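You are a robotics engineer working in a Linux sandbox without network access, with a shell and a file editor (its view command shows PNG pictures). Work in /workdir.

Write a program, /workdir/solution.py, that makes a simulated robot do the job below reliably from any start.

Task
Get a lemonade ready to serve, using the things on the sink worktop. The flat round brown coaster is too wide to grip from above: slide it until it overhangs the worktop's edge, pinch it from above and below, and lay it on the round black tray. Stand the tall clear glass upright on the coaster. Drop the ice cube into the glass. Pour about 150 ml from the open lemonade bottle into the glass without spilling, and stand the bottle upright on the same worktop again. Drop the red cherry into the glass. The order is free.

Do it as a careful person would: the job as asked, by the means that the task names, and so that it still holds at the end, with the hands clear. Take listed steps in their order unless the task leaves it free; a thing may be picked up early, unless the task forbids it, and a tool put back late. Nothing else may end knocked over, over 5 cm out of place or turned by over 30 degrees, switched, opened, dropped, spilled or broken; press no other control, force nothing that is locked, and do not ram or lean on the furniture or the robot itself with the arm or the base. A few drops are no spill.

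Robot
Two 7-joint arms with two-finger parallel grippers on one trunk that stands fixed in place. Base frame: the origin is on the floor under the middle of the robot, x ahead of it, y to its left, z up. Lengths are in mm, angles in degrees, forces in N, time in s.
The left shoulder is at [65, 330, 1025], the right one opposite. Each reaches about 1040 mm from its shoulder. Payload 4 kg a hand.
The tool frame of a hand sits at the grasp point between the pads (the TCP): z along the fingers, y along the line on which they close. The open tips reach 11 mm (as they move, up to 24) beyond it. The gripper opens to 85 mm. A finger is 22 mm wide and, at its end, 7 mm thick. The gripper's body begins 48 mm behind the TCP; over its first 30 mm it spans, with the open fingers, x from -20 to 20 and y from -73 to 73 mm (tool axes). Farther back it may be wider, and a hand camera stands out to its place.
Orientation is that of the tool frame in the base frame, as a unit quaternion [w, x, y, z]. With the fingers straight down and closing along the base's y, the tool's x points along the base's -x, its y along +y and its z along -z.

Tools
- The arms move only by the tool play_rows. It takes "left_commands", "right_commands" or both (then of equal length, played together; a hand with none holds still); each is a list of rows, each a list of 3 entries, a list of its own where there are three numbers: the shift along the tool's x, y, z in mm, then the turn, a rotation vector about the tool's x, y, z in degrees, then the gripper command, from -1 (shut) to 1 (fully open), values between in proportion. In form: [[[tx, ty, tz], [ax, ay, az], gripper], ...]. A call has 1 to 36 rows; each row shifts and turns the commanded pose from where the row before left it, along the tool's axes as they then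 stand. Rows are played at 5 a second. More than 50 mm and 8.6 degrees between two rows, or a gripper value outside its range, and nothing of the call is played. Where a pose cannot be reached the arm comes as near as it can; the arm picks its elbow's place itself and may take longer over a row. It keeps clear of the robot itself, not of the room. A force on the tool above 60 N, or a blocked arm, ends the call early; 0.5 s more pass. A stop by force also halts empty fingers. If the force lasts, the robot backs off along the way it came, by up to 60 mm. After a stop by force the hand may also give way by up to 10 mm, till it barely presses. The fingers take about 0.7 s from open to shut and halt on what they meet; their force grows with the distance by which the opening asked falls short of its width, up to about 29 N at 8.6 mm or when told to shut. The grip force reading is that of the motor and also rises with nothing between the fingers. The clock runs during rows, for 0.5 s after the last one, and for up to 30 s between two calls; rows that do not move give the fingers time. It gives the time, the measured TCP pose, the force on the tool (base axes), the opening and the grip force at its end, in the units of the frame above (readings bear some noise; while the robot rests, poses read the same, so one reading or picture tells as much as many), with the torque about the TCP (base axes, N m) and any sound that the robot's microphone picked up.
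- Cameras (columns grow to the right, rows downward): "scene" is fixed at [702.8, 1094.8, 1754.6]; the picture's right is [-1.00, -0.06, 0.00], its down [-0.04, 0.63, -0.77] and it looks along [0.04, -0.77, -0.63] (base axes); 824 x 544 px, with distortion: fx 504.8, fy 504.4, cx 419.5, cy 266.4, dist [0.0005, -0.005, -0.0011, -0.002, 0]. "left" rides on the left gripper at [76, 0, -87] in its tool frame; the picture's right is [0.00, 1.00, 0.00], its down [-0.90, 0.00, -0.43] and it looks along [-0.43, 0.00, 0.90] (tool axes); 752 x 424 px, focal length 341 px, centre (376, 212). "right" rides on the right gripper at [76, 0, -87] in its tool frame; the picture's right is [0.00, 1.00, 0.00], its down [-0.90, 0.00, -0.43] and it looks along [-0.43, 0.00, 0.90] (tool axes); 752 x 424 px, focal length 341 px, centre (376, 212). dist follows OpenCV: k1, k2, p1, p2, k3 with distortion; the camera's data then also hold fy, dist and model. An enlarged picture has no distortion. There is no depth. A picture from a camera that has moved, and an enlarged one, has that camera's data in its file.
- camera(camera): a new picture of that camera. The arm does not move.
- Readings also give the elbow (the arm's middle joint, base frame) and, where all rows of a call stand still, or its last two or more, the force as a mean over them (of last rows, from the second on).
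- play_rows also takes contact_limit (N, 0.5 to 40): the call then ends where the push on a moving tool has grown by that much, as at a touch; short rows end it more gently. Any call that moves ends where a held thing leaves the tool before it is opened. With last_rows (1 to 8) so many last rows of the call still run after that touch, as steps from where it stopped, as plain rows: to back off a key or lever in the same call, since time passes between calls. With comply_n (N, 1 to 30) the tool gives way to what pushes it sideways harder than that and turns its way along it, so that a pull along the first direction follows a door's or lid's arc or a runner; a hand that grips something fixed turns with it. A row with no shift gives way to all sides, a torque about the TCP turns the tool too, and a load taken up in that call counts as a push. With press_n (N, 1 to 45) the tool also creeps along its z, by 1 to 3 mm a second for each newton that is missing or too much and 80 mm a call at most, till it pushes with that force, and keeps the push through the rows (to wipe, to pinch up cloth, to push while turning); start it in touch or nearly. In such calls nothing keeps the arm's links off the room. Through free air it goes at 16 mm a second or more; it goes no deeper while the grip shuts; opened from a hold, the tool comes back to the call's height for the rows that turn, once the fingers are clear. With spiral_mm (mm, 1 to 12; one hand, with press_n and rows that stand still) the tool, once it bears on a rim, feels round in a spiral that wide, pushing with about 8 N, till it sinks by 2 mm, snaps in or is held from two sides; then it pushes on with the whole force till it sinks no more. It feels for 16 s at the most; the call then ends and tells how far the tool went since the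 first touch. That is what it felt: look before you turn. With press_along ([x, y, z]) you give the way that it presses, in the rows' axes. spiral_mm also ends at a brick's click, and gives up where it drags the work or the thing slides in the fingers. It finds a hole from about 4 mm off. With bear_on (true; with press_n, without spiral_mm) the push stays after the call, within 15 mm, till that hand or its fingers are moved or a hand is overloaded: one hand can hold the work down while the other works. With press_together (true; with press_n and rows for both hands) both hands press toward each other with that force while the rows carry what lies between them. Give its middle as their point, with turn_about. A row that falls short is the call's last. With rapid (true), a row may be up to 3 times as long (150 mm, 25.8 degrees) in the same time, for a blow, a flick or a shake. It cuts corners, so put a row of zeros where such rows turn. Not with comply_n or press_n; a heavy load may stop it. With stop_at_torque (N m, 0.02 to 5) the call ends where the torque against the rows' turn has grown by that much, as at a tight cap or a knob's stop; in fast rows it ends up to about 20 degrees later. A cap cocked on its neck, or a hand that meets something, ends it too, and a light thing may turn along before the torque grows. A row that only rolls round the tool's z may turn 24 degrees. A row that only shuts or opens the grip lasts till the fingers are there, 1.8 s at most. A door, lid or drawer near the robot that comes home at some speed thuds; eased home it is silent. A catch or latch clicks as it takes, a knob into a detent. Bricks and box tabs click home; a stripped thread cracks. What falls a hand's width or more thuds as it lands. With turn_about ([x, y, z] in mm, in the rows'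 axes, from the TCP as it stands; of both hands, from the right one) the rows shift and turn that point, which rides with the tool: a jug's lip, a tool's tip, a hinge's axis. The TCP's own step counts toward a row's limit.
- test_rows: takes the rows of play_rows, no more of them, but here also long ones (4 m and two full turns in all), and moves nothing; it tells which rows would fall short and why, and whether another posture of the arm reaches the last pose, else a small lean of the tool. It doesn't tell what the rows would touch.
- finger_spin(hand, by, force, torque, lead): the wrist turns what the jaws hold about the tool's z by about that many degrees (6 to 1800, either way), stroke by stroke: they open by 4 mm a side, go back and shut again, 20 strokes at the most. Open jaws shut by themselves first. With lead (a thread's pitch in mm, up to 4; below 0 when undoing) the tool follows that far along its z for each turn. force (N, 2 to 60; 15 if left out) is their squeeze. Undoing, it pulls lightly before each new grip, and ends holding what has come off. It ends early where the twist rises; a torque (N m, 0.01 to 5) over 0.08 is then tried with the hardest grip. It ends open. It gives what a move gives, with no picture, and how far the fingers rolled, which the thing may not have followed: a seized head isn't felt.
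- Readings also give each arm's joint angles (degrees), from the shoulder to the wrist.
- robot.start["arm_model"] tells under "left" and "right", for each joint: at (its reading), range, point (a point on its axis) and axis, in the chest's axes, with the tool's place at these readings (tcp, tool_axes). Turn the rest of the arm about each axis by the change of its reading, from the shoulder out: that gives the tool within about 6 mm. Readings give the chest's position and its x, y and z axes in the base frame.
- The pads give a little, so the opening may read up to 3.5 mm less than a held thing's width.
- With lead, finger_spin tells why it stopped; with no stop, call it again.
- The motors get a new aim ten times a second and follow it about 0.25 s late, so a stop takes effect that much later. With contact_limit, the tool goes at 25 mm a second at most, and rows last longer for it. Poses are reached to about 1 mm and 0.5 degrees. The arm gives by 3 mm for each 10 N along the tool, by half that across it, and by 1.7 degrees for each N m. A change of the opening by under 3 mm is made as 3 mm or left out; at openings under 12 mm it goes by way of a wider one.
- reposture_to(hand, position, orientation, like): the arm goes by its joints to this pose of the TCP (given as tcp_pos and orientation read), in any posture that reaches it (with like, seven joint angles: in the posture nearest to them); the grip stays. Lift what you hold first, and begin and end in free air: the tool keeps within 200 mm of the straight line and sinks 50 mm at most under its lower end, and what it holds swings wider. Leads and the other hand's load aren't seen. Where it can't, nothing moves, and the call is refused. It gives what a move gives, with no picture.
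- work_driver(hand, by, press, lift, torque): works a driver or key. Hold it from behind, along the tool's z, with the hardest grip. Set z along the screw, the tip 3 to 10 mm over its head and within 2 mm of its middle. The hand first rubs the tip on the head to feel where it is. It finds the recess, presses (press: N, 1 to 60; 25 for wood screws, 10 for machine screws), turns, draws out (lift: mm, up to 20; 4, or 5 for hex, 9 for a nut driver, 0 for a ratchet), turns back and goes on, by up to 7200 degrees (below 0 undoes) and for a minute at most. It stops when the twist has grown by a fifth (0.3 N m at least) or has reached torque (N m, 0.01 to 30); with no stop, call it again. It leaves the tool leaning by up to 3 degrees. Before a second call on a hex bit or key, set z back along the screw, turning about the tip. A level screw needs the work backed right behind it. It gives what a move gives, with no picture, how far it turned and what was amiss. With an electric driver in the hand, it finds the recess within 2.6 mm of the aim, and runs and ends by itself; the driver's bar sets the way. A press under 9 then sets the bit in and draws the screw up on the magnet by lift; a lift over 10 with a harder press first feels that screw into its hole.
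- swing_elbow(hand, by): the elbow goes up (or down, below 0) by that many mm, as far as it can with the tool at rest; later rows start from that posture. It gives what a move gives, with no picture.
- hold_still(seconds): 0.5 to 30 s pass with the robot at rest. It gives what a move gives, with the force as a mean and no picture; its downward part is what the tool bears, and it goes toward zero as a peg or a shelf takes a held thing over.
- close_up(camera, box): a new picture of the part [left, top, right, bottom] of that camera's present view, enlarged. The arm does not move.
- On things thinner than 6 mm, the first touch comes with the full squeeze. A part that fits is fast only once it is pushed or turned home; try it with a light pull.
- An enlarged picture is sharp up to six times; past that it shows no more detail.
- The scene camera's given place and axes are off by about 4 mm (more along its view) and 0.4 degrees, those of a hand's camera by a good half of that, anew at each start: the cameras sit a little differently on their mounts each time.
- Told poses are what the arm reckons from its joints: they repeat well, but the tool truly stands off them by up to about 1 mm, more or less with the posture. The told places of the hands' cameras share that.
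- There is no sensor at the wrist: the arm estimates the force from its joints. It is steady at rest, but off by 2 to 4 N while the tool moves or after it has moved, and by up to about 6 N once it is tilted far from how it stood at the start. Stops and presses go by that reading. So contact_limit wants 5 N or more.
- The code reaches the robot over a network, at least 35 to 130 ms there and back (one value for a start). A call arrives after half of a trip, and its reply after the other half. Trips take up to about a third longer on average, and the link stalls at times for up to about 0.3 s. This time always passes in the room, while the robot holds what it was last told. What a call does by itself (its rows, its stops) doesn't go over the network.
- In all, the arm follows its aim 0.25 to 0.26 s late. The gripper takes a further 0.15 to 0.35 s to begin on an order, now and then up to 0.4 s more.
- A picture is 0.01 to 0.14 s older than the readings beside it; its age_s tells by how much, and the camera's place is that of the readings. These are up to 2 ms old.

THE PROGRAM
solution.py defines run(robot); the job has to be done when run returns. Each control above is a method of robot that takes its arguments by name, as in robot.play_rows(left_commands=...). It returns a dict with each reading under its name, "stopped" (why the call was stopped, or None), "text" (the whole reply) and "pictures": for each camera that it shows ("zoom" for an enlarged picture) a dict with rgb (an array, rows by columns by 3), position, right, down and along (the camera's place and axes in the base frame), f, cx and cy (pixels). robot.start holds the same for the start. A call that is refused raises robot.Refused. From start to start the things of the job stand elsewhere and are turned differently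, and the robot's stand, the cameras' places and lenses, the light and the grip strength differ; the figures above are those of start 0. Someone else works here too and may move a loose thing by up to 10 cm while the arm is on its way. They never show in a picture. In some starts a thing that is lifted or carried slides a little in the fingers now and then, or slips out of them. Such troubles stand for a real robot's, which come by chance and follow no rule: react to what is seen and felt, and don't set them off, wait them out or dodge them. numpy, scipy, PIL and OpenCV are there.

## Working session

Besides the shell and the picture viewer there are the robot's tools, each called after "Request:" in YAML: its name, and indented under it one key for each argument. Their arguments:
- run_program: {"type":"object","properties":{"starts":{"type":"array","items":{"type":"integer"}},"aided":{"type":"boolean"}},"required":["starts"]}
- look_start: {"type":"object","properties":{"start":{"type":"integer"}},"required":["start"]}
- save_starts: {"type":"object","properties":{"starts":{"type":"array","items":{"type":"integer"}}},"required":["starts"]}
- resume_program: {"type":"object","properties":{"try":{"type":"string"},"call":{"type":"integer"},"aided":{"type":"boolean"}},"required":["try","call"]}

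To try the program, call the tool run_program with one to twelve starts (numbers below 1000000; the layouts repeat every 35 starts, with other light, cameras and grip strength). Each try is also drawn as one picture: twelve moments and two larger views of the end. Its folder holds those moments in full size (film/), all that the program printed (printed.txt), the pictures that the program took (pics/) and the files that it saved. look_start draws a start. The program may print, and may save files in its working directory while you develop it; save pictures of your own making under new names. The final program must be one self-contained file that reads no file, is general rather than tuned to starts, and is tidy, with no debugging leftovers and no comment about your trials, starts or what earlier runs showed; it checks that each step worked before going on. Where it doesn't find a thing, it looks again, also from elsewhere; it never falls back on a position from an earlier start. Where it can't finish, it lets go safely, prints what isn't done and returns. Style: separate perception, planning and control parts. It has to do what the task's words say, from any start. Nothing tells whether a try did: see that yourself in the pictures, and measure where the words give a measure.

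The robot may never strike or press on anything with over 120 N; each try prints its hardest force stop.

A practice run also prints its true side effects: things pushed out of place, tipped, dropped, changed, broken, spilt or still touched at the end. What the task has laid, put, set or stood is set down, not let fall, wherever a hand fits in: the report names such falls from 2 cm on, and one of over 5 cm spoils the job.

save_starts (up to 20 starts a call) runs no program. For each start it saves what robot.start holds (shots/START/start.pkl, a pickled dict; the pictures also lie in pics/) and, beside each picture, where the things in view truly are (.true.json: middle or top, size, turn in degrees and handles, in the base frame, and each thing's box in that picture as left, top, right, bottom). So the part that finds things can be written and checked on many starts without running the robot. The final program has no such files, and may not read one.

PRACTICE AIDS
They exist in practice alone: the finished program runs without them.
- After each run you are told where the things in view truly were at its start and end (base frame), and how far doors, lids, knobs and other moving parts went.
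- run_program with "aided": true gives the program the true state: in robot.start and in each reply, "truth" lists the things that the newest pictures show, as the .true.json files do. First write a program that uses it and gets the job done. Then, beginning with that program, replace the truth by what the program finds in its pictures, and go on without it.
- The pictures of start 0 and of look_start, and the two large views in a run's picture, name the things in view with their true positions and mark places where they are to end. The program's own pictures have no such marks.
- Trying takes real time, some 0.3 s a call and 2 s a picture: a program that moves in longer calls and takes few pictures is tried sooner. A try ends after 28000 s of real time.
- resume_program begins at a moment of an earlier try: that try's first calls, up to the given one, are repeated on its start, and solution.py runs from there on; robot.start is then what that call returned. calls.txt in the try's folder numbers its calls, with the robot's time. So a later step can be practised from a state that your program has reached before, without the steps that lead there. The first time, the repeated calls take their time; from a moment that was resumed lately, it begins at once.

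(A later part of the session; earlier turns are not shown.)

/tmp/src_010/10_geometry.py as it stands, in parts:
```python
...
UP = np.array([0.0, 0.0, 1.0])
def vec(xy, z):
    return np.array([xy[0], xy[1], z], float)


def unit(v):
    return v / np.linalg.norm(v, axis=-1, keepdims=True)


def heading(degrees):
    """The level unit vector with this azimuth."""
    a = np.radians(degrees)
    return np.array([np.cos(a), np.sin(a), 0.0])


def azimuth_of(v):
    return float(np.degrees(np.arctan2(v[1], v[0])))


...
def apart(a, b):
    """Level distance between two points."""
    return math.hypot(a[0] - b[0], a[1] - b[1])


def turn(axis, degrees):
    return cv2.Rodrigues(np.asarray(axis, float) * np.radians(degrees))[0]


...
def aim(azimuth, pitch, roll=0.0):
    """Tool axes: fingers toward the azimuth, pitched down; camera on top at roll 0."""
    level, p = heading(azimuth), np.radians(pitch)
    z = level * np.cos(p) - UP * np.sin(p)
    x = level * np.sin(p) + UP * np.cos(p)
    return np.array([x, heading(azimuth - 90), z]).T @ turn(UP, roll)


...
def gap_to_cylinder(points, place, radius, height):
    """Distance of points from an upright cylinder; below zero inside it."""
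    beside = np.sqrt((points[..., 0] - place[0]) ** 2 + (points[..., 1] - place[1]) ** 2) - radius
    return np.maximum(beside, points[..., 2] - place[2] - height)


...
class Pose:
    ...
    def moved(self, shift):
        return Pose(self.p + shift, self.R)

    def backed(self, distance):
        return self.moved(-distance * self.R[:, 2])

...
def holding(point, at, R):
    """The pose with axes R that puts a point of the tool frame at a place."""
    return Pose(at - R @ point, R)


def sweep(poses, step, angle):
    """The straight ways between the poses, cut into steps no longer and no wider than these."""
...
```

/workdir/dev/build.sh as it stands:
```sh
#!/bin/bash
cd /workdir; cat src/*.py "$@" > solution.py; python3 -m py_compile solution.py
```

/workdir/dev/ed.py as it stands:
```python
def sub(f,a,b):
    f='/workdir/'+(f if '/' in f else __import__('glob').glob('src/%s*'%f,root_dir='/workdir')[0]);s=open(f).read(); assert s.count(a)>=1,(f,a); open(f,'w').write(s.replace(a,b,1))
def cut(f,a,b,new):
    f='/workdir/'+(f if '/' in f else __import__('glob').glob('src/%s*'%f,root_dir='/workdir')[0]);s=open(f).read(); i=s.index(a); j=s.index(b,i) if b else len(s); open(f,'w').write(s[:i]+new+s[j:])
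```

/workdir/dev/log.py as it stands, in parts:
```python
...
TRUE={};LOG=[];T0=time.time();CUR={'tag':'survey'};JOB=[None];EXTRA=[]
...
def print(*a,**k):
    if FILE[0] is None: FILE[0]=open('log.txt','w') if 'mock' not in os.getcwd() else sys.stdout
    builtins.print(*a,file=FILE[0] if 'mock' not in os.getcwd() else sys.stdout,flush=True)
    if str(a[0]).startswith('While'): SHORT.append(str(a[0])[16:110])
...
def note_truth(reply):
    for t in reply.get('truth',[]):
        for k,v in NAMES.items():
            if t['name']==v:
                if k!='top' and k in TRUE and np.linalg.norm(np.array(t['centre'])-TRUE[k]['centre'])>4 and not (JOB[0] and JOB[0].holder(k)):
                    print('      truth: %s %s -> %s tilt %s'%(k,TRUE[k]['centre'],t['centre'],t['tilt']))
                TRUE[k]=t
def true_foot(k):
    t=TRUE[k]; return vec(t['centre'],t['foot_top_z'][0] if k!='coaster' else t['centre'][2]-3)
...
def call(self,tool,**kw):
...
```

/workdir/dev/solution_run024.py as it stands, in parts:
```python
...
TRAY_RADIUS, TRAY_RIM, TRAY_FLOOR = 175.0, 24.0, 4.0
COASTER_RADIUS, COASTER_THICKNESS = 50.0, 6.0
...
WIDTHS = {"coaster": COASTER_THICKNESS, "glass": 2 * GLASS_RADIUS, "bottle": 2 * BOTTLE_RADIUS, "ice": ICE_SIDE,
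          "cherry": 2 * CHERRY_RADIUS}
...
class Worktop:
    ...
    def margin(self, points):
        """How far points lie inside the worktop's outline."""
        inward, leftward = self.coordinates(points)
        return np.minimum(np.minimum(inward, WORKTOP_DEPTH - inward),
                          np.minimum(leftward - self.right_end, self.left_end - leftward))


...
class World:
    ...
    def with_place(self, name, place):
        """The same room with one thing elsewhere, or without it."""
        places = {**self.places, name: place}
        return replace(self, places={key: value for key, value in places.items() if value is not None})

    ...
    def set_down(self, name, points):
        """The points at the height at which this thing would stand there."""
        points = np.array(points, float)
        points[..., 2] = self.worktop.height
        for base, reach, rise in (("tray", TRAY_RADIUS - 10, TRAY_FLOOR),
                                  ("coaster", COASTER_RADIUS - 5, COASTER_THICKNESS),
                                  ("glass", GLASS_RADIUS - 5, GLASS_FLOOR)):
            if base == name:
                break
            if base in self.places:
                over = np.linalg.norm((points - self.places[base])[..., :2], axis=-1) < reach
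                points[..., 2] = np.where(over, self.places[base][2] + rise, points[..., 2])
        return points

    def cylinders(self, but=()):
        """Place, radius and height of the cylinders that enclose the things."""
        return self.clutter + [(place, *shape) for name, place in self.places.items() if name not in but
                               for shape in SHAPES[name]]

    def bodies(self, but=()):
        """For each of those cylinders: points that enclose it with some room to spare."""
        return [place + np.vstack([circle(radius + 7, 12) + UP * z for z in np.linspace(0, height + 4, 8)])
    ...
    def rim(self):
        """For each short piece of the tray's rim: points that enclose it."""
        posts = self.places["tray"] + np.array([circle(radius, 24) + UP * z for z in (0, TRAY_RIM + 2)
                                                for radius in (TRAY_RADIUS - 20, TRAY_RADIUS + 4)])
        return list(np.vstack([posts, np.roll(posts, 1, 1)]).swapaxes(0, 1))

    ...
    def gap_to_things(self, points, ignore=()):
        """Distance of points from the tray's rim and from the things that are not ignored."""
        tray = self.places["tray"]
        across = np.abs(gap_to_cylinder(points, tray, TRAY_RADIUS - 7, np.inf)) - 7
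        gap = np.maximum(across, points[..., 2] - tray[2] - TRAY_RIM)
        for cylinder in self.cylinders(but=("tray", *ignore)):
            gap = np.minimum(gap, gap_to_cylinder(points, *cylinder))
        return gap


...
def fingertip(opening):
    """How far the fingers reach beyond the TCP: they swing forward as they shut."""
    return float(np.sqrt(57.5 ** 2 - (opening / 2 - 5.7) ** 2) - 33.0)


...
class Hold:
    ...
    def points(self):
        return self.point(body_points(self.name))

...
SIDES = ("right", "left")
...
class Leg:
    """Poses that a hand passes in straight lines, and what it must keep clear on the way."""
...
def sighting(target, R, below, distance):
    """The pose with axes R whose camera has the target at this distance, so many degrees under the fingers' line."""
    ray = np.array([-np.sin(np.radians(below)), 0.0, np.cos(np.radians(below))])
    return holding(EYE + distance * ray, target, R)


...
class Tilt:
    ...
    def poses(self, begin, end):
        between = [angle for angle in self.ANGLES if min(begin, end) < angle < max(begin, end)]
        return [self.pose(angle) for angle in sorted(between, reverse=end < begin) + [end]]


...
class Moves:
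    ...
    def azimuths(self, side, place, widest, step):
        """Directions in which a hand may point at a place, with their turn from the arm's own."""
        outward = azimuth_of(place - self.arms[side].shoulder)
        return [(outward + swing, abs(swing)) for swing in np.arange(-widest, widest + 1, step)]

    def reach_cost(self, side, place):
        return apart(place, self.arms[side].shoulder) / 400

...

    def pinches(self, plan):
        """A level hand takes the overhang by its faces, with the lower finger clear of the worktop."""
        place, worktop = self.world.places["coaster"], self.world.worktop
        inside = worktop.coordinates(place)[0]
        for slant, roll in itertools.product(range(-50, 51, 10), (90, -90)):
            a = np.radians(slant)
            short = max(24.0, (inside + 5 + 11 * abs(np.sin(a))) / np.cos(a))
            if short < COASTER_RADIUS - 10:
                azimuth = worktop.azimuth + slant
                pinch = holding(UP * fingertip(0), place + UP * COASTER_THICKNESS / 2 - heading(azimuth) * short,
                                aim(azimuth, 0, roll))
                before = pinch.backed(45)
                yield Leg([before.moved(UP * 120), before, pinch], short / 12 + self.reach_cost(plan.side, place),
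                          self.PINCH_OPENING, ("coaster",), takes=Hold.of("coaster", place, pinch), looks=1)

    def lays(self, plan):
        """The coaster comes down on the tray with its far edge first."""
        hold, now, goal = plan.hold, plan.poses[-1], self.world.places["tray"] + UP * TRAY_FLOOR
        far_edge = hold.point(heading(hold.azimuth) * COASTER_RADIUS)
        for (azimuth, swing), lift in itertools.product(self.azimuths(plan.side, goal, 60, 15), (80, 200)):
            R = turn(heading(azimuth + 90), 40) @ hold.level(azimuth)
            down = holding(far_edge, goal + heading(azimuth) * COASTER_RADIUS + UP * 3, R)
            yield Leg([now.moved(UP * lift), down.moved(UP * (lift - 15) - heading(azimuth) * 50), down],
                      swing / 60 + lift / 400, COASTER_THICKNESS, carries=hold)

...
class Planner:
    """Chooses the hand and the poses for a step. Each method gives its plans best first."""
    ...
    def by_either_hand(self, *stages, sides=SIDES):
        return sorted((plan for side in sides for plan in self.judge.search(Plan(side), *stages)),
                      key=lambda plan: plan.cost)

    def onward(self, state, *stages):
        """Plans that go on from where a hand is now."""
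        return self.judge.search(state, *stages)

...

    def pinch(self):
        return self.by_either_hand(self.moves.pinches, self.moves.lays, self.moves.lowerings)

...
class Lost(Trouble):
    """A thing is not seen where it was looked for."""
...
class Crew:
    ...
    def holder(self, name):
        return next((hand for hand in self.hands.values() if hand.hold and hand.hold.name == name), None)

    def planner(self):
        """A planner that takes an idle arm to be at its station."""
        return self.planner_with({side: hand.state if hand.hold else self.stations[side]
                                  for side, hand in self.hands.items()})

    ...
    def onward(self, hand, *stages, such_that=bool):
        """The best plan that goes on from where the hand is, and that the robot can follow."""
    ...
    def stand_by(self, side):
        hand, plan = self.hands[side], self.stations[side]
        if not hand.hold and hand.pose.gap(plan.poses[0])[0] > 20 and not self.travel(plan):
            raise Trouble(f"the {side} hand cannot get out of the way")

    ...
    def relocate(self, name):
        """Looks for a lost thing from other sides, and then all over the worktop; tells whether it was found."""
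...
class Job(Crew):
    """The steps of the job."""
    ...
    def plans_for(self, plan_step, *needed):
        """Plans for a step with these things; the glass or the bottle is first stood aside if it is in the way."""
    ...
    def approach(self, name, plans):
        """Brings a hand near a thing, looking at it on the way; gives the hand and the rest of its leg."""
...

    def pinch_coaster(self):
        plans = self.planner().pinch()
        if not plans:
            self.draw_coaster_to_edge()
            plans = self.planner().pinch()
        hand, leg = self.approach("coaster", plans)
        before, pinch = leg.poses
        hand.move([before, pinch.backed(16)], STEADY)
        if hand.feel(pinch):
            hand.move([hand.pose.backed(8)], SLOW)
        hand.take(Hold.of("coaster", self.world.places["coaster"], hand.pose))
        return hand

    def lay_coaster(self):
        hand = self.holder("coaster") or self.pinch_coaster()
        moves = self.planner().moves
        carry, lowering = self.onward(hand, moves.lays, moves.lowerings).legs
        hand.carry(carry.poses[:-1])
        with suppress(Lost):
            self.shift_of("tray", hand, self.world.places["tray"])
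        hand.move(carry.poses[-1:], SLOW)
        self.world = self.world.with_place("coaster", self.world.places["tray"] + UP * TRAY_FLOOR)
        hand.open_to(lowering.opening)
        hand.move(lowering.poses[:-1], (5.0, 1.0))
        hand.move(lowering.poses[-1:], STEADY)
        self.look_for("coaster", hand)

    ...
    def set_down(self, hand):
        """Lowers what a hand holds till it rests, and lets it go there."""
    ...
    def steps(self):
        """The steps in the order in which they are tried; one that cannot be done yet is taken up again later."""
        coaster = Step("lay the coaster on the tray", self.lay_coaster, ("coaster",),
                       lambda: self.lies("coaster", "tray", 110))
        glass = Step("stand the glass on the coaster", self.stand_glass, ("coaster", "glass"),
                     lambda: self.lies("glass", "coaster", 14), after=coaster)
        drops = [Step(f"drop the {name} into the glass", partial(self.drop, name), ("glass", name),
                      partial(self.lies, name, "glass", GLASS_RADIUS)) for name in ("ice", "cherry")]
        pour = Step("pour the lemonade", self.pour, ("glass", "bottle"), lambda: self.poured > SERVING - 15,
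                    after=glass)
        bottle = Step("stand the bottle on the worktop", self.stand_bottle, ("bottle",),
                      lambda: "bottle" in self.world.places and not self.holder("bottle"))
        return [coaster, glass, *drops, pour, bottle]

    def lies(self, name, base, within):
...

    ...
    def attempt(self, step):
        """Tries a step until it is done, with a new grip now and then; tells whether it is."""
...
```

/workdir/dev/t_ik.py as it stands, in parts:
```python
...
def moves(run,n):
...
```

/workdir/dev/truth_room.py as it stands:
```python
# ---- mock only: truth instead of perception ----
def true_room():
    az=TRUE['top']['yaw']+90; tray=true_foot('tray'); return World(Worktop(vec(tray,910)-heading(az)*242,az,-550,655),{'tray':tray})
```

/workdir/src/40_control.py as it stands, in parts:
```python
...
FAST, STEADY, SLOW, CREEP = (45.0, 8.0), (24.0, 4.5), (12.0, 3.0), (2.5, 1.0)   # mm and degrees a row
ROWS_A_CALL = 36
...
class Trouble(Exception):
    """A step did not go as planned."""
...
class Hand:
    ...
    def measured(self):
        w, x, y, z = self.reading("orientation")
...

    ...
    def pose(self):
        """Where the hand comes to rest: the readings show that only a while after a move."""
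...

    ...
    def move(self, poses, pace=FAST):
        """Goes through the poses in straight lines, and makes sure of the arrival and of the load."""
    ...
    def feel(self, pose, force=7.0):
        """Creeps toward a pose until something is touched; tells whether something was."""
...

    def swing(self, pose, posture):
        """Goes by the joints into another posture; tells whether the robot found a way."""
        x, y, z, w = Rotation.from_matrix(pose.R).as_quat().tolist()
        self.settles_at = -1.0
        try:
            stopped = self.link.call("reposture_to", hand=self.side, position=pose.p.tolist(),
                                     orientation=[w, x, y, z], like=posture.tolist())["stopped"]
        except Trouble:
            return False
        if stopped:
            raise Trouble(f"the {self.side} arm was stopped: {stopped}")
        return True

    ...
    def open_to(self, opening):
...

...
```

```bash
cd /workdir; python - <<'E'
import sys;sys.path.insert(0,'dev')
from ed import *
sub('15','''                points[..., 2] = np.where(over, self.places[base][2] + rise, points[..., 2])
        return points
''','''                points[..., 2] = np.where(over, self.places[base][2] + rise, points[..., 2])
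        if name == "coaster":    # it lies aslant where it rests on the tray's rim
            aslant = np.interp(np.abs(self.beyond_rim(points)), (7, 27, 52, 57), (23, 17, 13, 0))
            points[..., 2] = np.maximum(points[..., 2], self.worktop.height + aslant)
        return points

    def beyond_rim(self, points):
        """How far points lie outside the crest of the tray's rim."""
        return np.linalg.norm((points - self.places["tray"])[..., :2], axis=-1) - (TRAY_RADIUS - 7)
''')
sub('15','''        tray = self.places["tray"]
        across = np.abs(gap_to_cylinder(points, tray, TRAY_RADIUS - 7, np.inf)) - 7
        gap = np.maximum(across, points[..., 2] - tray[2] - TRAY_RIM)
''','''        gap = np.maximum(np.abs(self.beyond_rim(points)) - 7, points[..., 2] - self.places["tray"][2] - TRAY_RIM)
''')
sub('34','''    def pinches(self, plan):''','''    def drags(self, plan):
        """Shut fingertips are set on a coaster that lies on the tray's rim, and drag it down its slope."""
        world, place, tray = self.world, self.world.places["coaster"], self.world.places["tray"]
        goals = [tray + unit(vec(place - tray, 0.0)) * 40]
        if world.beyond_rim(place) > 0:
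            goals = [tray + heading(azimuth_of(place - tray) + off) * 248 for off in range(-40, 41, 10)]
        for goal, (azimuth, swing) in itertools.product(goals, self.azimuths(plan.side, place, 90, 30)):
            others = world.cylinders(but=("tray", "coaster"))
            room = min((gap_to_cylinder(goal, *cylinder) for cylinder in others), default=COASTER_RADIUS)
            way, R = vec(goal - place, 0.0), aim(azimuth, 90)
            over = holding(UP * fingertip(0), vec(place, tray[2] + 50) + unit(way) * 12, R)
            if world.worktop.margin(goal) > 25:
                yield Leg([sighting(place, R, 38, distance) for distance in (300, 230)] + [over, over.moved(way)],
                          apart(goal, place) / 50 + swing / 90 + max(0.0, COASTER_RADIUS - room) / 5
                          + self.reach_cost(plan.side, place), 0.0, ("coaster",))

    def pinches(self, plan):''')
sub('34','''        """The coaster comes down on the tray with its far edge first."""''','''        """The coaster is taken up and in over the worktop, and comes down on the tray with its far edge first."""''')
sub('34','''        for (azimuth, swing), lift in itertools.product(self.azimuths(plan.side, goal, 60, 15), (80, 200)):
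''','''        for (azimuth, swing), (lift, inward, cost) in itertools.product(
                self.azimuths(plan.side, goal, 60, 15), ((80, 60, 0.2), (80, 0, 1.2), (200, 60, 0.5), (200, 0, 1.5))):
''')
sub('34','''            yield Leg([now.moved(UP * lift), down.moved(UP * (lift - 15) - heading(azimuth) * 50), down],
                      swing / 60 + lift / 400, COASTER_THICKNESS, carries=hold)''','''            raised = now.moved(UP * lift + heading(self.world.worktop.azimuth) * inward)
            yield Leg([now.moved(UP * 18), raised, down.moved(UP * (lift - 15) - heading(azimuth) * 50), down],
                      swing / 60 + cost, COASTER_THICKNESS, carries=hold)''')
sub('36','''    def pinch(self):''','''    def drag(self):
        return self.by_either_hand(self.moves.drags)

    def pinch(self):''')
sub('54','''    def pinch_coaster(self):''','''    def drag_coaster_off_rim(self):
        hand, leg = self.approach("coaster", self.plans_for(Planner.drag, "coaster"))
        over, end = leg.poses
        hand.move([over], STEADY)
        if not hand.feel(over.moved(-UP * 50), 6.0):
            raise Trouble("the fingertips did not come down on the coaster")
        hand.wipe(end.p - over.p)
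        hand.move([hand.pose.moved(UP * 80)], STEADY)
        place = self.world.places["coaster"] + end.p - over.p
        self.world = self.world.with_place("coaster", self.world.set_down("coaster", place))
        if not self.relocate("coaster"):
            raise Lost("coaster")

    def pinch_coaster(self):''')
sub('54','''    def lay_coaster(self):
        hand = self.holder("coaster") or self.pinch_coaster()
''','''    def lay_coaster(self):
        if not self.holder("coaster") and self.world.beyond_rim(self.world.places["coaster"]) < COASTER_RADIUS + 10:
            return self.drag_coaster_off_rim()
        hand = self.holder("coaster") or self.pinch_coaster()
''')
sub('56','''lambda: self.lies("coaster", "tray", 110))''','''lambda: self.lies("coaster", "tray", 95))''')
sub('40','''    def swing(self, pose, posture):''','''    def wipe(self, shift, force=8.0):
        """Shifts the hand while its fingertips keep pressing on what they touch."""
        rows = self.rows(sweep([self.measured, self.measured.moved(shift)], 4.0, 1.0))[:ROWS_A_CALL]
        self.settles_at = -1.0
        self.link.call("play_rows", **{f"{self.side}_commands": rows}, press_n=force)

    def swing(self, pose, posture):''')
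E
cat src/10_geometry.py | sed -n 1,108p | grep -n "def gap_to_cylinder" -A8; cat > dev/exp10.py <<'E'

def quick_world(self):
    note_truth(self.link.call('camera',camera='scene'))
    w=true_room()
    for k in WIDTHS:
        if k in TRUE: w=w.with_place(k,true_foot(k))
    self.world=replace(w,clutter=[(true_foot(k),60.,280.) for k in('spray','soap') if k in TRUE],ice_yaw=TRUE['ice']['yaw']%90 if 'ice' in TRUE else 0)
RADII={560:135,561:160,562:180,563:205}
_lay=Job.lay_coaster;DONE=[]
def lay(self):
    if DONE: return _lay(self)
    hand=self.pinch_coaster();DONE.append(1);m=self.planner().moves
    carry,lowering=self.onward(hand,m.lays,m.lowerings).legs
    hand.move(carry.poses[:2],STEADY)
    tray=self.world.places['tray'];foot=hand.pose.place(hand.hold.foot)
    r=random.Random(int(self.link.robot.start['left_tcp_pos'][0]*10)).choice([125,145,160,180,195,212])
    d=unit(vec(foot-tray,0.));d=turn(UP,random.choice([0,25,-20]))@d
    R=carry.poses[-1].R
    hand.move([holding(hand.hold.foot,tray+d*r+UP*85,R)],STEADY);hand.move([holding(hand.hold.foot,tray+d*r+UP*62,R)],STEADY)
    h=hand.hold;hand.open_to(60);hand.move([hand.pose.backed(40)],STEADY);hand.hold=h
    note_truth(self.link.call('camera',camera='scene'));LOG.append(LOG[-1]) if 0 else None
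    t=TRUE['coaster'];builtins.print('dropped r',r,'lies r %.0f'%apart(np.array(t['centre']),true_foot('tray')),'z',t['centre'][2],'tilt',t['tilt'])
    raise Trouble('dropped')
Job.lay_coaster=lay
def work(self):
    quick_world(self);t0=true_foot('tray');s=self.steps()[0];ok=self.attempt(s)
    for side in SIDES: self.stand_by(side)
    note_truth(self.link.call('camera',camera='scene'));t=TRUE['coaster']
    builtins.print(ok,'end r %.0f'%apart(np.array(t['centre']),true_foot('tray')),'tilt',t['tilt'],'tray moved %.0f'%apart(t0,true_foot('tray')))
    return []
Job.work=work
E
dev/build.sh dev/log.py dev/truth_room.py dev/exp10.py; awk 'length>120{print FILENAME": "FNR}' src/*.py
```

```text
59:def gap_to_cylinder(points, place, radius, height):
60-    """Distance of points from an upright cylinder; below zero inside it."""
61-    beside = np.sqrt((points[..., 0] - place[0]) ** 2 + (points[..., 1] - place[1]) ** 2) - radius
62-    return np.maximum(beside, points[..., 2] - place[2] - height)
63-
64-
65-@dataclass
66-class Pose:
67-    p: np.ndarray
```

Request:
run_program:
  starts: [156,157,159,160,163,164,167,168]
  aided: true

```text
start 156: the program ran to its end; ended at 512 s after 304 calls; force stops 0; side effects: none; picture: runs/032_start156/film.png
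truly, at the start (base frame, mm): coaster middle [604.0, -322.0, 913.0], turned 144.0 degrees; round tray middle [720.0, 50.0, 922.0], turned 180.0 degrees; tall glass middle [924.0, -375.0, 985.0], turned -33.0 degrees; ice cube middle [636.0, 322.0, 922.0], turned 145.0 degrees; lemonade bottle middle [710.0, 528.0, 1026.0], turned -59.0 degrees; right sink unit worktop top [788.0, 90.0, 910.0], turned -90.0 degrees; cocktail cherry middle [560.0, -130.0, 919.0], turned 180.0 degrees
truly, at the end (base frame, mm): coaster middle [592.0, -137.0, 925.0], turned 170.0 degrees; round tray middle [720.0, 50.0, 922.0], turned 180.0 degrees; tall glass middle [924.0, -375.0, 985.0], turned -33.0 degrees; ice cube middle [636.0, 322.0, 922.0], turned 145.0 degrees; lemonade bottle middle [710.0, 528.0, 1026.0], turned -59.0 degrees; right sink unit worktop top [788.0, 90.0, 910.0], turned -90.0 degrees
truly, parts that move: spray bottle trigger turns from 0 (shut) to 20 (open) degrees: -0 at the start, -0 to -0 on the way, -0 at the end
dropped r 212 lies r 227 z 926.0 tilt 15
False end r 227 tilt 14 tray moved 0
UNDONE; []; ml 0; clock 512; lay the coaster on the tray: dropped.

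start 157: the program ran to its end; ended at 591 s after 303 calls; force stops 0; side effects: highball broken; picture: runs/032_start157/film.png
truly, at the start (base frame, mm): coaster middle [656.0, -515.0, 913.0], turned 108.0 degrees; round tray middle [720.0, -50.0, 922.0], turned 180.0 degrees; tall glass middle [526.0, -492.0, 985.0], turned 110.0 degrees; ice cube middle [557.0, 229.0, 922.0], turned -131.0 degrees; lemonade bottle middle [774.0, 249.0, 1026.0], turned 134.0 degrees; right sink unit worktop top [788.0, -10.0, 910.0], turned -90.0 degrees; cocktail cherry middle [560.0, -230.0, 919.0], turned 180.0 degrees
truly, at the end (base frame, mm): coaster middle [596.0, -188.0, 932.0], turned 121.0 degrees; round tray middle [720.0, -50.0, 922.0], turned 180.0 degrees; tall glass middle [-163808.0, -9764.0, -59972.0], turned 175.0 degrees; ice cube middle [557.0, 229.0, 922.0], turned -131.0 degrees; lemonade bottle middle [774.0, 249.0, 1026.0], turned 134.0 degrees; right sink unit worktop top [788.0, -10.0, 910.0], turned -90.0 degrees; cocktail cherry middle [559.0, -232.0, 919.0], turned -180.0 degrees
dropped r 195 lies r 186 z 932.0 tilt 23
False end r 186 tilt 23 tray moved 0
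UNDONE; []; ml 0; clock 590; lay the coaster on the tray: the glass was in the way.; lay the coaster on the tray: dropped.

start 159: the program ran to its end; ended at 499 s after 305 calls; force stops 0; side effects: none; picture: runs/032_start159/film.png
truly, at the start (base frame, mm): coaster middle [693.0, -416.0, 913.0], turned -68.0 degrees; round tray middle [770.0, 50.0, 922.0], turned 180.0 degrees; tall glass middle [726.0, -202.0, 985.0], turned 54.0 degrees; ice cube middle [702.0, 481.0, 922.0], turned -59.0 degrees; lemonade bottle middle [843.0, 520.0, 1026.0], turned 53.0 degrees; right sink unit worktop top [838.0, 90.0, 910.0], turned -90.0 degrees; cocktail cherry middle [610.0, -130.0, 919.0], turned 180.0 degrees
truly, at the end (base frame, mm): coaster middle [645.0, -90.0, 931.0], turned -60.0 degrees; round tray middle [770.0, 50.0, 922.0], turned 180.0 degrees; tall glass middle [726.0, -202.0, 985.0], turned 53.0 degrees; ice cube middle [702.0, 481.0, 922.0], turned -59.0 degrees; lemonade bottle middle [843.0, 520.0, 1026.0], turned 53.0 degrees; right sink unit worktop top [838.0, 90.0, 910.0], turned -90.0 degrees; cocktail cherry middle [606.0, -134.0, 919.0], turned 178.0 degrees
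truly, parts that move: spray bottle trigger turns from 0 (shut) to 20 (open) degrees: -0 at the start, -0 to -0 on the way, -0 at the end; tap lever turns from 0 (shut) to 40 (open) degrees: -0 at the start, -0 to -0 on the way, -0 at the end; tap spout turns from 0 (shut) to 60 (open) degrees: 0 at the start, 0 to 0 on the way, 0 at the end
dropped r 160 lies r 186 z 932.0 tilt 23
False end r 188 tilt 22 tray moved 0
UNDONE; []; ml 0; clock 499; lay the coaster on the tray: dropped.

start 160: the program ran to its end; ended at 517 s after 305 calls; force stops 0; side effects: none; picture: runs/032_start160/film.png
truly, at the start (base frame, mm): coaster middle [633.0, -107.0, 913.0], turned 49.0 degrees; round tray middle [720.0, 250.0, 922.0], turned 180.0 degrees; tall glass middle [930.0, -127.0, 985.0], turned -67.0 degrees; ice cube middle [524.0, 512.0, 922.0], turned 164.0 degrees; lemonade bottle middle [704.0, 706.0, 1026.0], turned -21.0 degrees; right sink unit worktop top [788.0, 290.0, 910.0], turned -90.0 degrees; cocktail cherry middle [560.0, 70.0, 919.0], turned 180.0 degrees
truly, at the end (base frame, mm): coaster middle [579.0, 115.0, 929.0], turned 111.0 degrees; round tray middle [720.0, 250.0, 922.0], turned 180.0 degrees; tall glass middle [930.0, -127.0, 985.0], turned -67.0 degrees; ice cube middle [524.0, 512.0, 922.0], turned 164.0 degrees; lemonade bottle middle [704.0, 706.0, 1026.0], turned -21.0 degrees; right sink unit worktop top [788.0, 290.0, 910.0], turned -90.0 degrees; cocktail cherry middle [552.0, 53.0, 919.0], turned -169.0 degrees
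truly, parts that move: spray bottle trigger turns from 0 (shut) to 20 (open) degrees: -0 at the start, -0 to -0 on the way, -0 at the end
dropped r 195 lies r 195 z 929.0 tilt 20
False end r 195 tilt 20 tray moved 0
UNDONE; []; ml 0; clock 517; lay the coaster on the tray: dropped.

start 163: the program ran to its end; ended at 95 s after 54 calls; force stops 0; side effects: coaster was let fall 3 cm into its place; picture: runs/032_start163/film.png
truly, at the start (base frame, mm): coaster middle [780.0, -370.0, 913.0], turned 38.0 degrees; round tray middle [720.0, 0.0, 922.0], turned 180.0 degrees; tall glass middle [968.0, -298.0, 985.0], turned -161.0 degrees; ice cube middle [765.0, 324.0, 922.0], turned -132.0 degrees; lemonade bottle middle [661.0, 454.0, 1026.0], turned 122.0 degrees; right sink unit worktop top [788.0, 40.0, 910.0], turned -90.0 degrees; cocktail cherry middle [560.0, -180.0, 919.0], turned 180.0 degrees
truly, at the end (base frame, mm): coaster middle [644.0, -150.0, 937.0], turned 34.0 degrees; round tray middle [720.0, 0.0, 922.0], turned 180.0 degrees; tall glass middle [968.0, -298.0, 985.0], turned -161.0 degrees; ice cube middle [765.0, 324.0, 922.0], turned -132.0 degrees; lemonade bottle middle [661.0, 454.0, 1026.0], turned 122.0 degrees; right sink unit worktop top [788.0, 40.0, 910.0], turned -90.0 degrees; cocktail cherry middle [560.0, -180.0, 919.0], turned 180.0 degrees
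truly, parts that move: spray bottle trigger turns from 0 (shut) to 20 (open) degrees: -0 at the start, -0 to -0 on the way, -0 at the end
dropped r 180 lies r 168 z 937.0 tilt 0
False end r 168 tilt 0 tray moved 0
UNDONE; []; ml 0; clock 95; lay the coaster on the tray: dropped.; lay the coaster on the tray: no hand can get at the coaster.

start 164: the program ran to its end; ended at 551 s after 333 calls; force stops 0; side effects: none; picture: runs/032_start164/film.png
truly, at the start (base frame, mm): coaster middle [758.0, -129.0, 913.0], turned 66.0 degrees; round tray middle [720.0, 150.0, 922.0], turned 180.0 degrees; tall glass middle [771.0, -313.0, 985.0], turned -55.0 degrees; ice cube middle [759.0, 362.0, 922.0], turned 142.0 degrees; lemonade bottle middle [870.0, 386.0, 1026.0], turned 139.0 degrees; right sink unit worktop top [788.0, 190.0, 910.0], turned -90.0 degrees; cocktail cherry middle [560.0, -30.0, 919.0], turned 180.0 degrees
truly, at the end (base frame, mm): coaster middle [683.0, -59.0, 926.0], turned 121.0 degrees; round tray middle [720.0, 150.0, 922.0], turned 180.0 degrees; tall glass middle [771.0, -313.0, 985.0], turned -55.0 degrees; ice cube middle [759.0, 362.0, 922.0], turned 142.0 degrees; lemonade bottle middle [870.0, 386.0, 1026.0], turned 139.0 degrees; right sink unit worktop top [788.0, 190.0, 910.0], turned -90.0 degrees; cocktail cherry middle [560.0, -30.0, 919.0], turned 180.0 degrees
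truly, parts that move: sink unit cupboard door turns from 0 (shut) to 94 (open) degrees: 0 at the start, 0 to 0 on the way, 0 at the end
dropped r 195 lies r 212 z 926.0 tilt 16
False end r 212 tilt 16 tray moved 0
UNDONE; []; ml 0; clock 551; lay the coaster on the tray: the coaster is not in sight.; lay the coaster on the tray: dropped.

start 167: the program ran to its end; ended at 592 s after 316 calls; force stops 0; side effects: none; picture: runs/032_start167/film.png
truly, at the start (base frame, mm): coaster middle [717.0, -257.0, 913.0], turned 175.0 degrees; round tray middle [720.0, 150.0, 922.0], turned 180.0 degrees; tall glass middle [764.0, -136.0, 985.0], turned 1.0 degrees; ice cube middle [781.0, 419.0, 922.0], turned 116.0 degrees; lemonade bottle middle [619.0, 602.0, 1026.0], turned -28.0 degrees; right sink unit worktop top [788.0, 190.0, 910.0], turned -90.0 degrees; cocktail cherry middle [560.0, -30.0, 919.0], turned 180.0 degrees
truly, at the end (base frame, mm): coaster middle [578.0, -26.0, 928.0], turned 161.0 degrees; round tray middle [720.0, 150.0, 922.0], turned 180.0 degrees; tall glass middle [764.0, -136.0, 985.0], turned 1.0 degrees; ice cube middle [781.0, 419.0, 922.0], turned 116.0 degrees; lemonade bottle middle [619.0, 602.0, 1026.0], turned -28.0 degrees; right sink unit worktop top [788.0, 190.0, 910.0], turned -90.0 degrees; cocktail cherry middle [558.0, -33.0, 920.0], turned 178.0 degrees
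dropped r 195 lies r 226 z 928.0 tilt 18
False end r 226 tilt 18 tray moved 0
UNDONE; []; ml 0; clock 592; lay the coaster on the tray: dropped.

start 168: the program ran to its end; ended at 108 s after 60 calls; force stops 0; side effects: none; picture: runs/032_start168/film.png
truly, at the start (base frame, mm): coaster middle [660.0, -407.0, 913.0], turned -118.0 degrees; round tray middle [770.0, 0.0, 922.0], turned 180.0 degrees; tall glass middle [732.0, -284.0, 985.0], turned 98.0 degrees; ice cube middle [761.0, 373.0, 922.0], turned 60.0 degrees; lemonade bottle middle [613.0, 320.0, 1026.0], turned 104.0 degrees; right sink unit worktop top [838.0, 40.0, 910.0], turned -90.0 degrees; cocktail cherry middle [610.0, -180.0, 919.0], turned 180.0 degrees
truly, at the end (base frame, mm): coaster middle [672.0, -97.0, 929.0], turned -129.0 degrees; round tray middle [770.0, 0.0, 922.0], turned 180.0 degrees; tall glass middle [732.0, -284.0, 985.0], turned 98.0 degrees; ice cube middle [761.0, 373.0, 922.0], turned 60.0 degrees; lemonade bottle middle [613.0, 320.0, 1026.0], turned 104.0 degrees; right sink unit worktop top [838.0, 40.0, 910.0], turned -90.0 degrees; cocktail cherry middle [610.0, -180.0, 919.0], turned 180.0 degrees
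truly, parts that move: spray bottle trigger turns from 0 (shut) to 20 (open) degrees: -0 at the start, -0 to -0 on the way, -0 at the end
dropped r 145 lies r 139 z 930.0 tilt 15
False end r 138 tilt 15 tray moved 0
UNDONE; []; ml 0; clock 108; lay the coaster on the tray: dropped.; lay the coaster on the tray: no hand can get at the coaster.
```

```bash
cd /workdir; ls runs | tail -30; ls runs/032_start157; wc -l src/*.py; cat dev/lg.sh; cat dev/exp10.py
```

```text
028_start169
028_start171
029_start116
029_start117
029_start159
029_start163
029_start167
029_start168
029_start169
029_start171
030_start117
030_start163
030_start167
030_start168
030_start169
030_start171
031_start117
031_start159
031_start163
031_start167
031_start169
031_start171
032_start156
032_start157
032_start159
032_start160
032_start163
032_start164
032_start167
032_start168
calls.txt
film
film.png
log.pkl
log.txt
pics
printed.txt
solution.py
    20 src/00_head.py
    15 src/05_things.py
   108 src/10_geometry.py
   197 src/15_world.py
   122 src/20_picture.py
   141 src/22_patterns.py
   178 src/24_find.py
    62 src/26_pour_sight.py
   100 src/30_arm.py
   163 src/32_judge.py
   343 src/34_moves.py
   113 src/36_planner.py
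   175 src/40_control.py
   108 src/50_job.py
    94 src/52_look.py
    61 src/53_pouring.py
   208 src/54_steps.py
   110 src/56_pour.py
  2318 total
#!/bin/bash
# lg.sh RUN START PATTERN BEFORE AFTER [nth]
grep -v " pic " /workdir/runs/$1_start$2/log.txt | sed 's/^ *[0-9]*r *[0-9.]* *//; s/ q \[[^]]*\]//; s/\.0\b//g; s/, /,/g; s/  */ /g; s/While trying to//' | grep -E -B${4:-6} -A${5:-2} -m${6:-1} "$3" | cut -c1-${W:-200}

def quick_world(self):
    note_truth(self.link.call('camera',camera='scene'))
    w=true_room()
    for k in WIDTHS:
        if k in TRUE: w=w.with_place(k,true_foot(k))
    self.world=replace(w,clutter=[(true_foot(k),60.,280.) for k in('spray','soap') if k in TRUE],ice_yaw=TRUE['ice']['yaw']%90 if 'ice' in TRUE else 0)
RADII={560:135,561:160,562:180,563:205}
_lay=Job.lay_coaster;DONE=[]
def lay(self):
    if DONE: return _lay(self)
    hand=self.pinch_coaster();DONE.append(1);m=self.planner().moves
    carry,lowering=self.onward(hand,m.lays,m.lowerings).legs
    hand.move(carry.poses[:2],STEADY)
    tray=self.world.places['tray'];foot=hand.pose.place(hand.hold.foot)
    r=random.Random(int(self.link.robot.start['left_tcp_pos'][0]*10)).choice([125,145,160,180,195,212])
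    d=unit(vec(foot-tray,0.));d=turn(UP,random.choice([0,25,-20]))@d
    R=carry.poses[-1].R
    hand.move([holding(hand.hold.foot,tray+d*r+UP*85,R)],STEADY);hand.move([holding(hand.hold.foot,tray+d*r+UP*62,R)],STEADY)
    h=hand.hold;hand.open_to(60);hand.move([hand.pose.backed(40)],STEADY);hand.hold=h
    note_truth(self.link.call('camera',camera='scene'));LOG.append(LOG[-1]) if 0 else None
    t=TRUE['coaster'];builtins.print('dropped r',r,'lies r %.0f'%apart(np.array(t['centre']),true_foot('tray')),'z',t['centre'][2],'tilt',t['tilt'])
    raise Trouble('dropped')
Job.lay_coaster=lay
def work(self):
    quick_world(self);t0=true_foot('tray');s=self.steps()[0];ok=self.attempt(s)
    for side in SIDES: self.stand_by(side)
    note_truth(self.link.call('camera',camera='scene'));t=TRUE['coaster']
    builtins.print(ok,'end r %.0f'%apart(np.array(t['centre']),true_foot('tray')),'tilt',t['tilt'],'tray moved %.0f'%apart(t0,true_foot('tray')))
    return []
Job.work=work
```

```bash
cd /workdir; cat src/00_head.py src/05_things.py src/15_world.py
```

```text
"""Get a lemonade ready to serve: coaster on the tray, glass on the coaster, ice, cherry, 150 ml.

The file has four parts. Geometry and the model of the room come first. Perception finds the
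things in pictures. Planning chooses a hand and its poses, and moves nothing. Control drives the
robot, and the job at the end puts the steps together and checks each of them.
"""
import copy
import itertools
import math
import random
from contextlib import suppress
from dataclasses import dataclass, field, replace
from functools import cached_property, lru_cache, partial
from typing import Callable

import cv2
import numpy as np
from scipy import ndimage
from scipy.spatial import cKDTree
from scipy.spatial.transform import Rotation

# Sizes of the things, in mm.
WORKTOP_HEIGHT, WORKTOP_DEPTH = 910.0, 610.0
TRAY_RADIUS, TRAY_RIM, TRAY_FLOOR = 175.0, 24.0, 4.0
COASTER_RADIUS, COASTER_THICKNESS = 50.0, 6.0
GLASS_RADIUS, GLASS_HEIGHT, GLASS_FLOOR = 32.0, 150.0, 14.0
GLASS_BORE = (27.5, 29.5)    # inner radius at the floor and at the rim
BOTTLE_RADIUS, BOTTLE_HEIGHT, MOUTH_RADIUS = 33.0, 232.0, 12.5
ICE_SIDE, ICE_HEIGHT = 26.0, 24.0
CHERRY_RADIUS = 10.0
WIDTHS = {"coaster": COASTER_THICKNESS, "glass": 2 * GLASS_RADIUS, "bottle": 2 * BOTTLE_RADIUS, "ice": ICE_SIDE,
          "cherry": 2 * CHERRY_RADIUS}
MASSES = {"glass": 0.3, "bottle": 0.55}      # kg
SERVING = 150.0                              # ml
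DISPLACES = {"ice": 15.0, "cherry": 4.0}     # ml


# ======================================================================
# The room and the hand
# ======================================================================

SHAPES = {  # upright cylinders that enclose a thing: radius, height
    "tray": [(TRAY_RADIUS, TRAY_FLOOR)],
    "coaster": [(COASTER_RADIUS, COASTER_THICKNESS)],
    "glass": [(GLASS_RADIUS, GLASS_HEIGHT)],
    "bottle": [(BOTTLE_RADIUS, 165.0), (24.0, 195.0), (17.0, BOTTLE_HEIGHT)],
    "ice": [(17.0, ICE_HEIGHT)],
    "cherry": [(CHERRY_RADIUS + 1, 2 * CHERRY_RADIUS)],
    "cap": [(16.0, 16.0)],
}
BOTTLE_PROFILE = [(30, 0), (32, 10), (32, 45), (32, 80), (32, 120), (31, 145), (27, 165), (21, 185),
                  (16, 205), (16, 214), (MOUTH_RADIUS, BOTTLE_HEIGHT)]


@lru_cache
def body_points(name):
    """Points on the surface of an upright thing, from the middle of its foot."""
    radius, height = SHAPES[name][0]
    profile = [(radius, z) for z in np.linspace(0, height, 2 + int(height // 50))]
    return np.vstack([circle(r, 16) + UP * z for r, z in (BOTTLE_PROFILE if name == "bottle" else profile)])


@dataclass
class Worktop:
    """The worktop: a point on its front edge, the azimuth into it, and its free ends along the edge."""
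    origin: np.ndarray
    azimuth: float
    right_end: float = -620.0
    left_end: float = 620.0

    @property
    def height(self):
        return self.origin[2]

    def at(self, inward, leftward, above=0.0):
        return self.origin + inward * heading(self.azimuth) + leftward * heading(self.azimuth + 90) + above * UP

    def coordinates(self, points):
        offset = points - self.origin
        return offset @ heading(self.azimuth), offset @ heading(self.azimuth + 90)

    def surface(self, border):
        """Points all over the worktop, but for a border."""
        return np.array([self.at(inward, leftward) for inward in np.linspace(border, WORKTOP_DEPTH - border, 15)
                         for leftward in np.linspace(self.right_end + border, self.left_end - border, 30)])

    def margin(self, points):
        """How far points lie inside the worktop's outline."""
        inward, leftward = self.coordinates(points)
        return np.minimum(np.minimum(inward, WORKTOP_DEPTH - inward),
                          np.minimum(leftward - self.right_end, self.left_end - leftward))


@dataclass
class World:
    """What is known of the room."""
    worktop: Worktop
    places: dict                                   # name -> middle of the thing's foot
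    clutter: list = field(default_factory=list)    # (place, radius, height) of what else stands there
    ice_yaw: float = 0.0

    def with_place(self, name, place):
        """The same room with one thing elsewhere, or without it."""
        places = {**self.places, name: place}
        return replace(self, places={key: value for key, value in places.items() if value is not None})

    def with_move(self, name, place):
        """The same room with one thing elsewhere, and with it whatever it bears."""
        old, reach = self.places[name], SHAPES[name][0][0]
        return replace(self, places={key: at + place - old if at[2] > old[2] and apart(at, old) < reach else at
                                     for key, at in self.places.items()}).with_place(name, place)

    def rests_on(self, name, base, within):
        return name in self.places and base in self.places and apart(self.places[name], self.places[base]) < within

    def set_down(self, name, points):
        """The points at the height at which this thing would stand there."""
        points = np.array(points, float)
        points[..., 2] = self.worktop.height
        for base, reach, rise in (("tray", TRAY_RADIUS - 10, TRAY_FLOOR),
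                                  ("coaster", COASTER_RADIUS - 5, COASTER_THICKNESS),
                                  ("glass", GLASS_RADIUS - 5, GLASS_FLOOR)):
            if base == name:
                break
            if base in self.places:
                over = np.linalg.norm((points - self.places[base])[..., :2], axis=-1) < reach
                points[..., 2] = np.where(over, self.places[base][2] + rise, points[..., 2])
        if name == "coaster":    # it lies aslant where it rests on the tray's rim
            aslant = np.interp(np.abs(self.beyond_rim(points)), (7, 27, 52, 57), (23, 17, 13, 0))
            points[..., 2] = np.maximum(points[..., 2], self.worktop.height + aslant)
        return points

    def beyond_rim(self, points):
        """How far points lie outside the crest of the tray's rim."""
        return np.linalg.norm((points - self.places["tray"])[..., :2], axis=-1) - (TRAY_RADIUS - 7)

    def cylinders(self, but=()):
        """Place, radius and height of the cylinders that enclose the things."""
        return self.clutter + [(place, *shape) for name, place in self.places.items() if name not in but
                               for shape in SHAPES[name]]

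    def bodies(self, but=()):
        """For each of those cylinders: points that enclose it with some room to spare."""
        return [place + np.vstack([circle(radius + 7, 12) + UP * z for z in np.linspace(0, height + 4, 8)])
                for place, radius, height in self.cylinders(but)]

    def rim(self):
        """For each short piece of the tray's rim: points that enclose it."""
        posts = self.places["tray"] + np.array([circle(radius, 24) + UP * z for z in (0, TRAY_RIM + 2)
                                                for radius in (TRAY_RADIUS - 20, TRAY_RADIUS + 4)])
        return list(np.vstack([posts, np.roll(posts, 1, 1)]).swapaxes(0, 1))

    def gap_to_room(self, points):
        """Distance of points from the worktop, the wall behind it and the tray's floor."""
        inward, _ = self.worktop.coordinates(points)
        gap = np.minimum(np.maximum(-inward, points[..., 2] - self.worktop.height), WORKTOP_DEPTH - 20 - inward)
        return np.minimum(gap, gap_to_cylinder(points, self.places["tray"], *SHAPES["tray"][0]))

    def gap_to_things(self, points, ignore=()):
        """Distance of points from the tray's rim and from the things that are not ignored."""
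        gap = np.maximum(np.abs(self.beyond_rim(points)) - 7, points[..., 2] - self.places["tray"][2] - TRAY_RIM)
        for cylinder in self.cylinders(but=("tray", *ignore)):
            gap = np.minimum(gap, gap_to_cylinder(points, *cylinder))
        return gap


# The hand, in its tool frame.
OPEN, WRIST_LENGTH = 85.0, 310.0
EYE = np.array([76.0, 0.0, -87.0])
PAD_POINTS = 16


def fingertip(opening):
    """How far the fingers reach beyond the TCP: they swing forward as they shut."""
    return float(np.sqrt(57.5 ** 2 - (opening / 2 - 5.7) ** 2) - 33.0)


def corners(xs, ys, zs):
    return np.array(list(itertools.product(xs, ys, zs)), float)


def finger_parts(opening, side):
    """Corners of a finger's pad, of its back and of its linkage."""
    half, tip = opening / 2, fingertip(opening)
    parts = (corners((-11, 11), (half, half + 7), (tip, tip - 20)),
             corners((-14, 14), (half + 14,), (tip - 22,)),
             corners((-14, 14), (half + 31,), (tip - 45,)),
             corners((-18, 18), (62 + 0.2 * half,), (-64 - 0.55 * half,)))
    return [part * [1, side, 1] for part in parts]


@lru_cache
def hand_points(opening):
    """Points on the surface of hand and wrist; the pads come first."""
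    left, right = finger_parts(opening, 1), finger_parts(opening, -1)
    rings = [circle(radius, 12) + UP * z for radius, z in
             ((39, -85), (39, -120), (43, -155), (43, -190), (43, -225), (47, -260), (58, -WRIST_LENGTH))]
    fittings = [corners((-20, 0, 20), (-20, 0, 20), (-58,)), corners((64, 94), (-15, 15), (-76, -108)),
                corners((-62,), (-16, 16), (-72, -110)), corners((60, 85), (-45, 0, 45), (-140, -165))]
    return np.vstack([left[0], right[0], *left[1:], *right[1:], *rings, *fittings])


@dataclass
class Hold:
    """A thing in the fingers."""
    name: str
    foot: np.ndarray      # middle of its foot, in the tool frame
    upright: np.ndarray   # the tool's axes when it was taken

    @classmethod
    def of(cls, name, place, pose):
        return cls(name, pose.local(place), pose.R)

    def point(self, offset):
        """In the tool frame: the point of the thing that lay at this offset from its foot."""
        return self.foot + offset @ self.upright

    def slid(self, shift):
        return replace(self, foot=self.point(shift))

    @cached_property
    def points(self):
        return self.point(body_points(self.name))

    @property
    def azimuth(self):
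        """Where the hand pointed when it took the thing."""
        return azimuth_of(self.upright[:, 2])

    def level(self, azimuth):
        """Tool axes that keep the thing upright while the hand points toward this azimuth."""
        return turn(UP, azimuth - self.azimuth) @ self.upright
```

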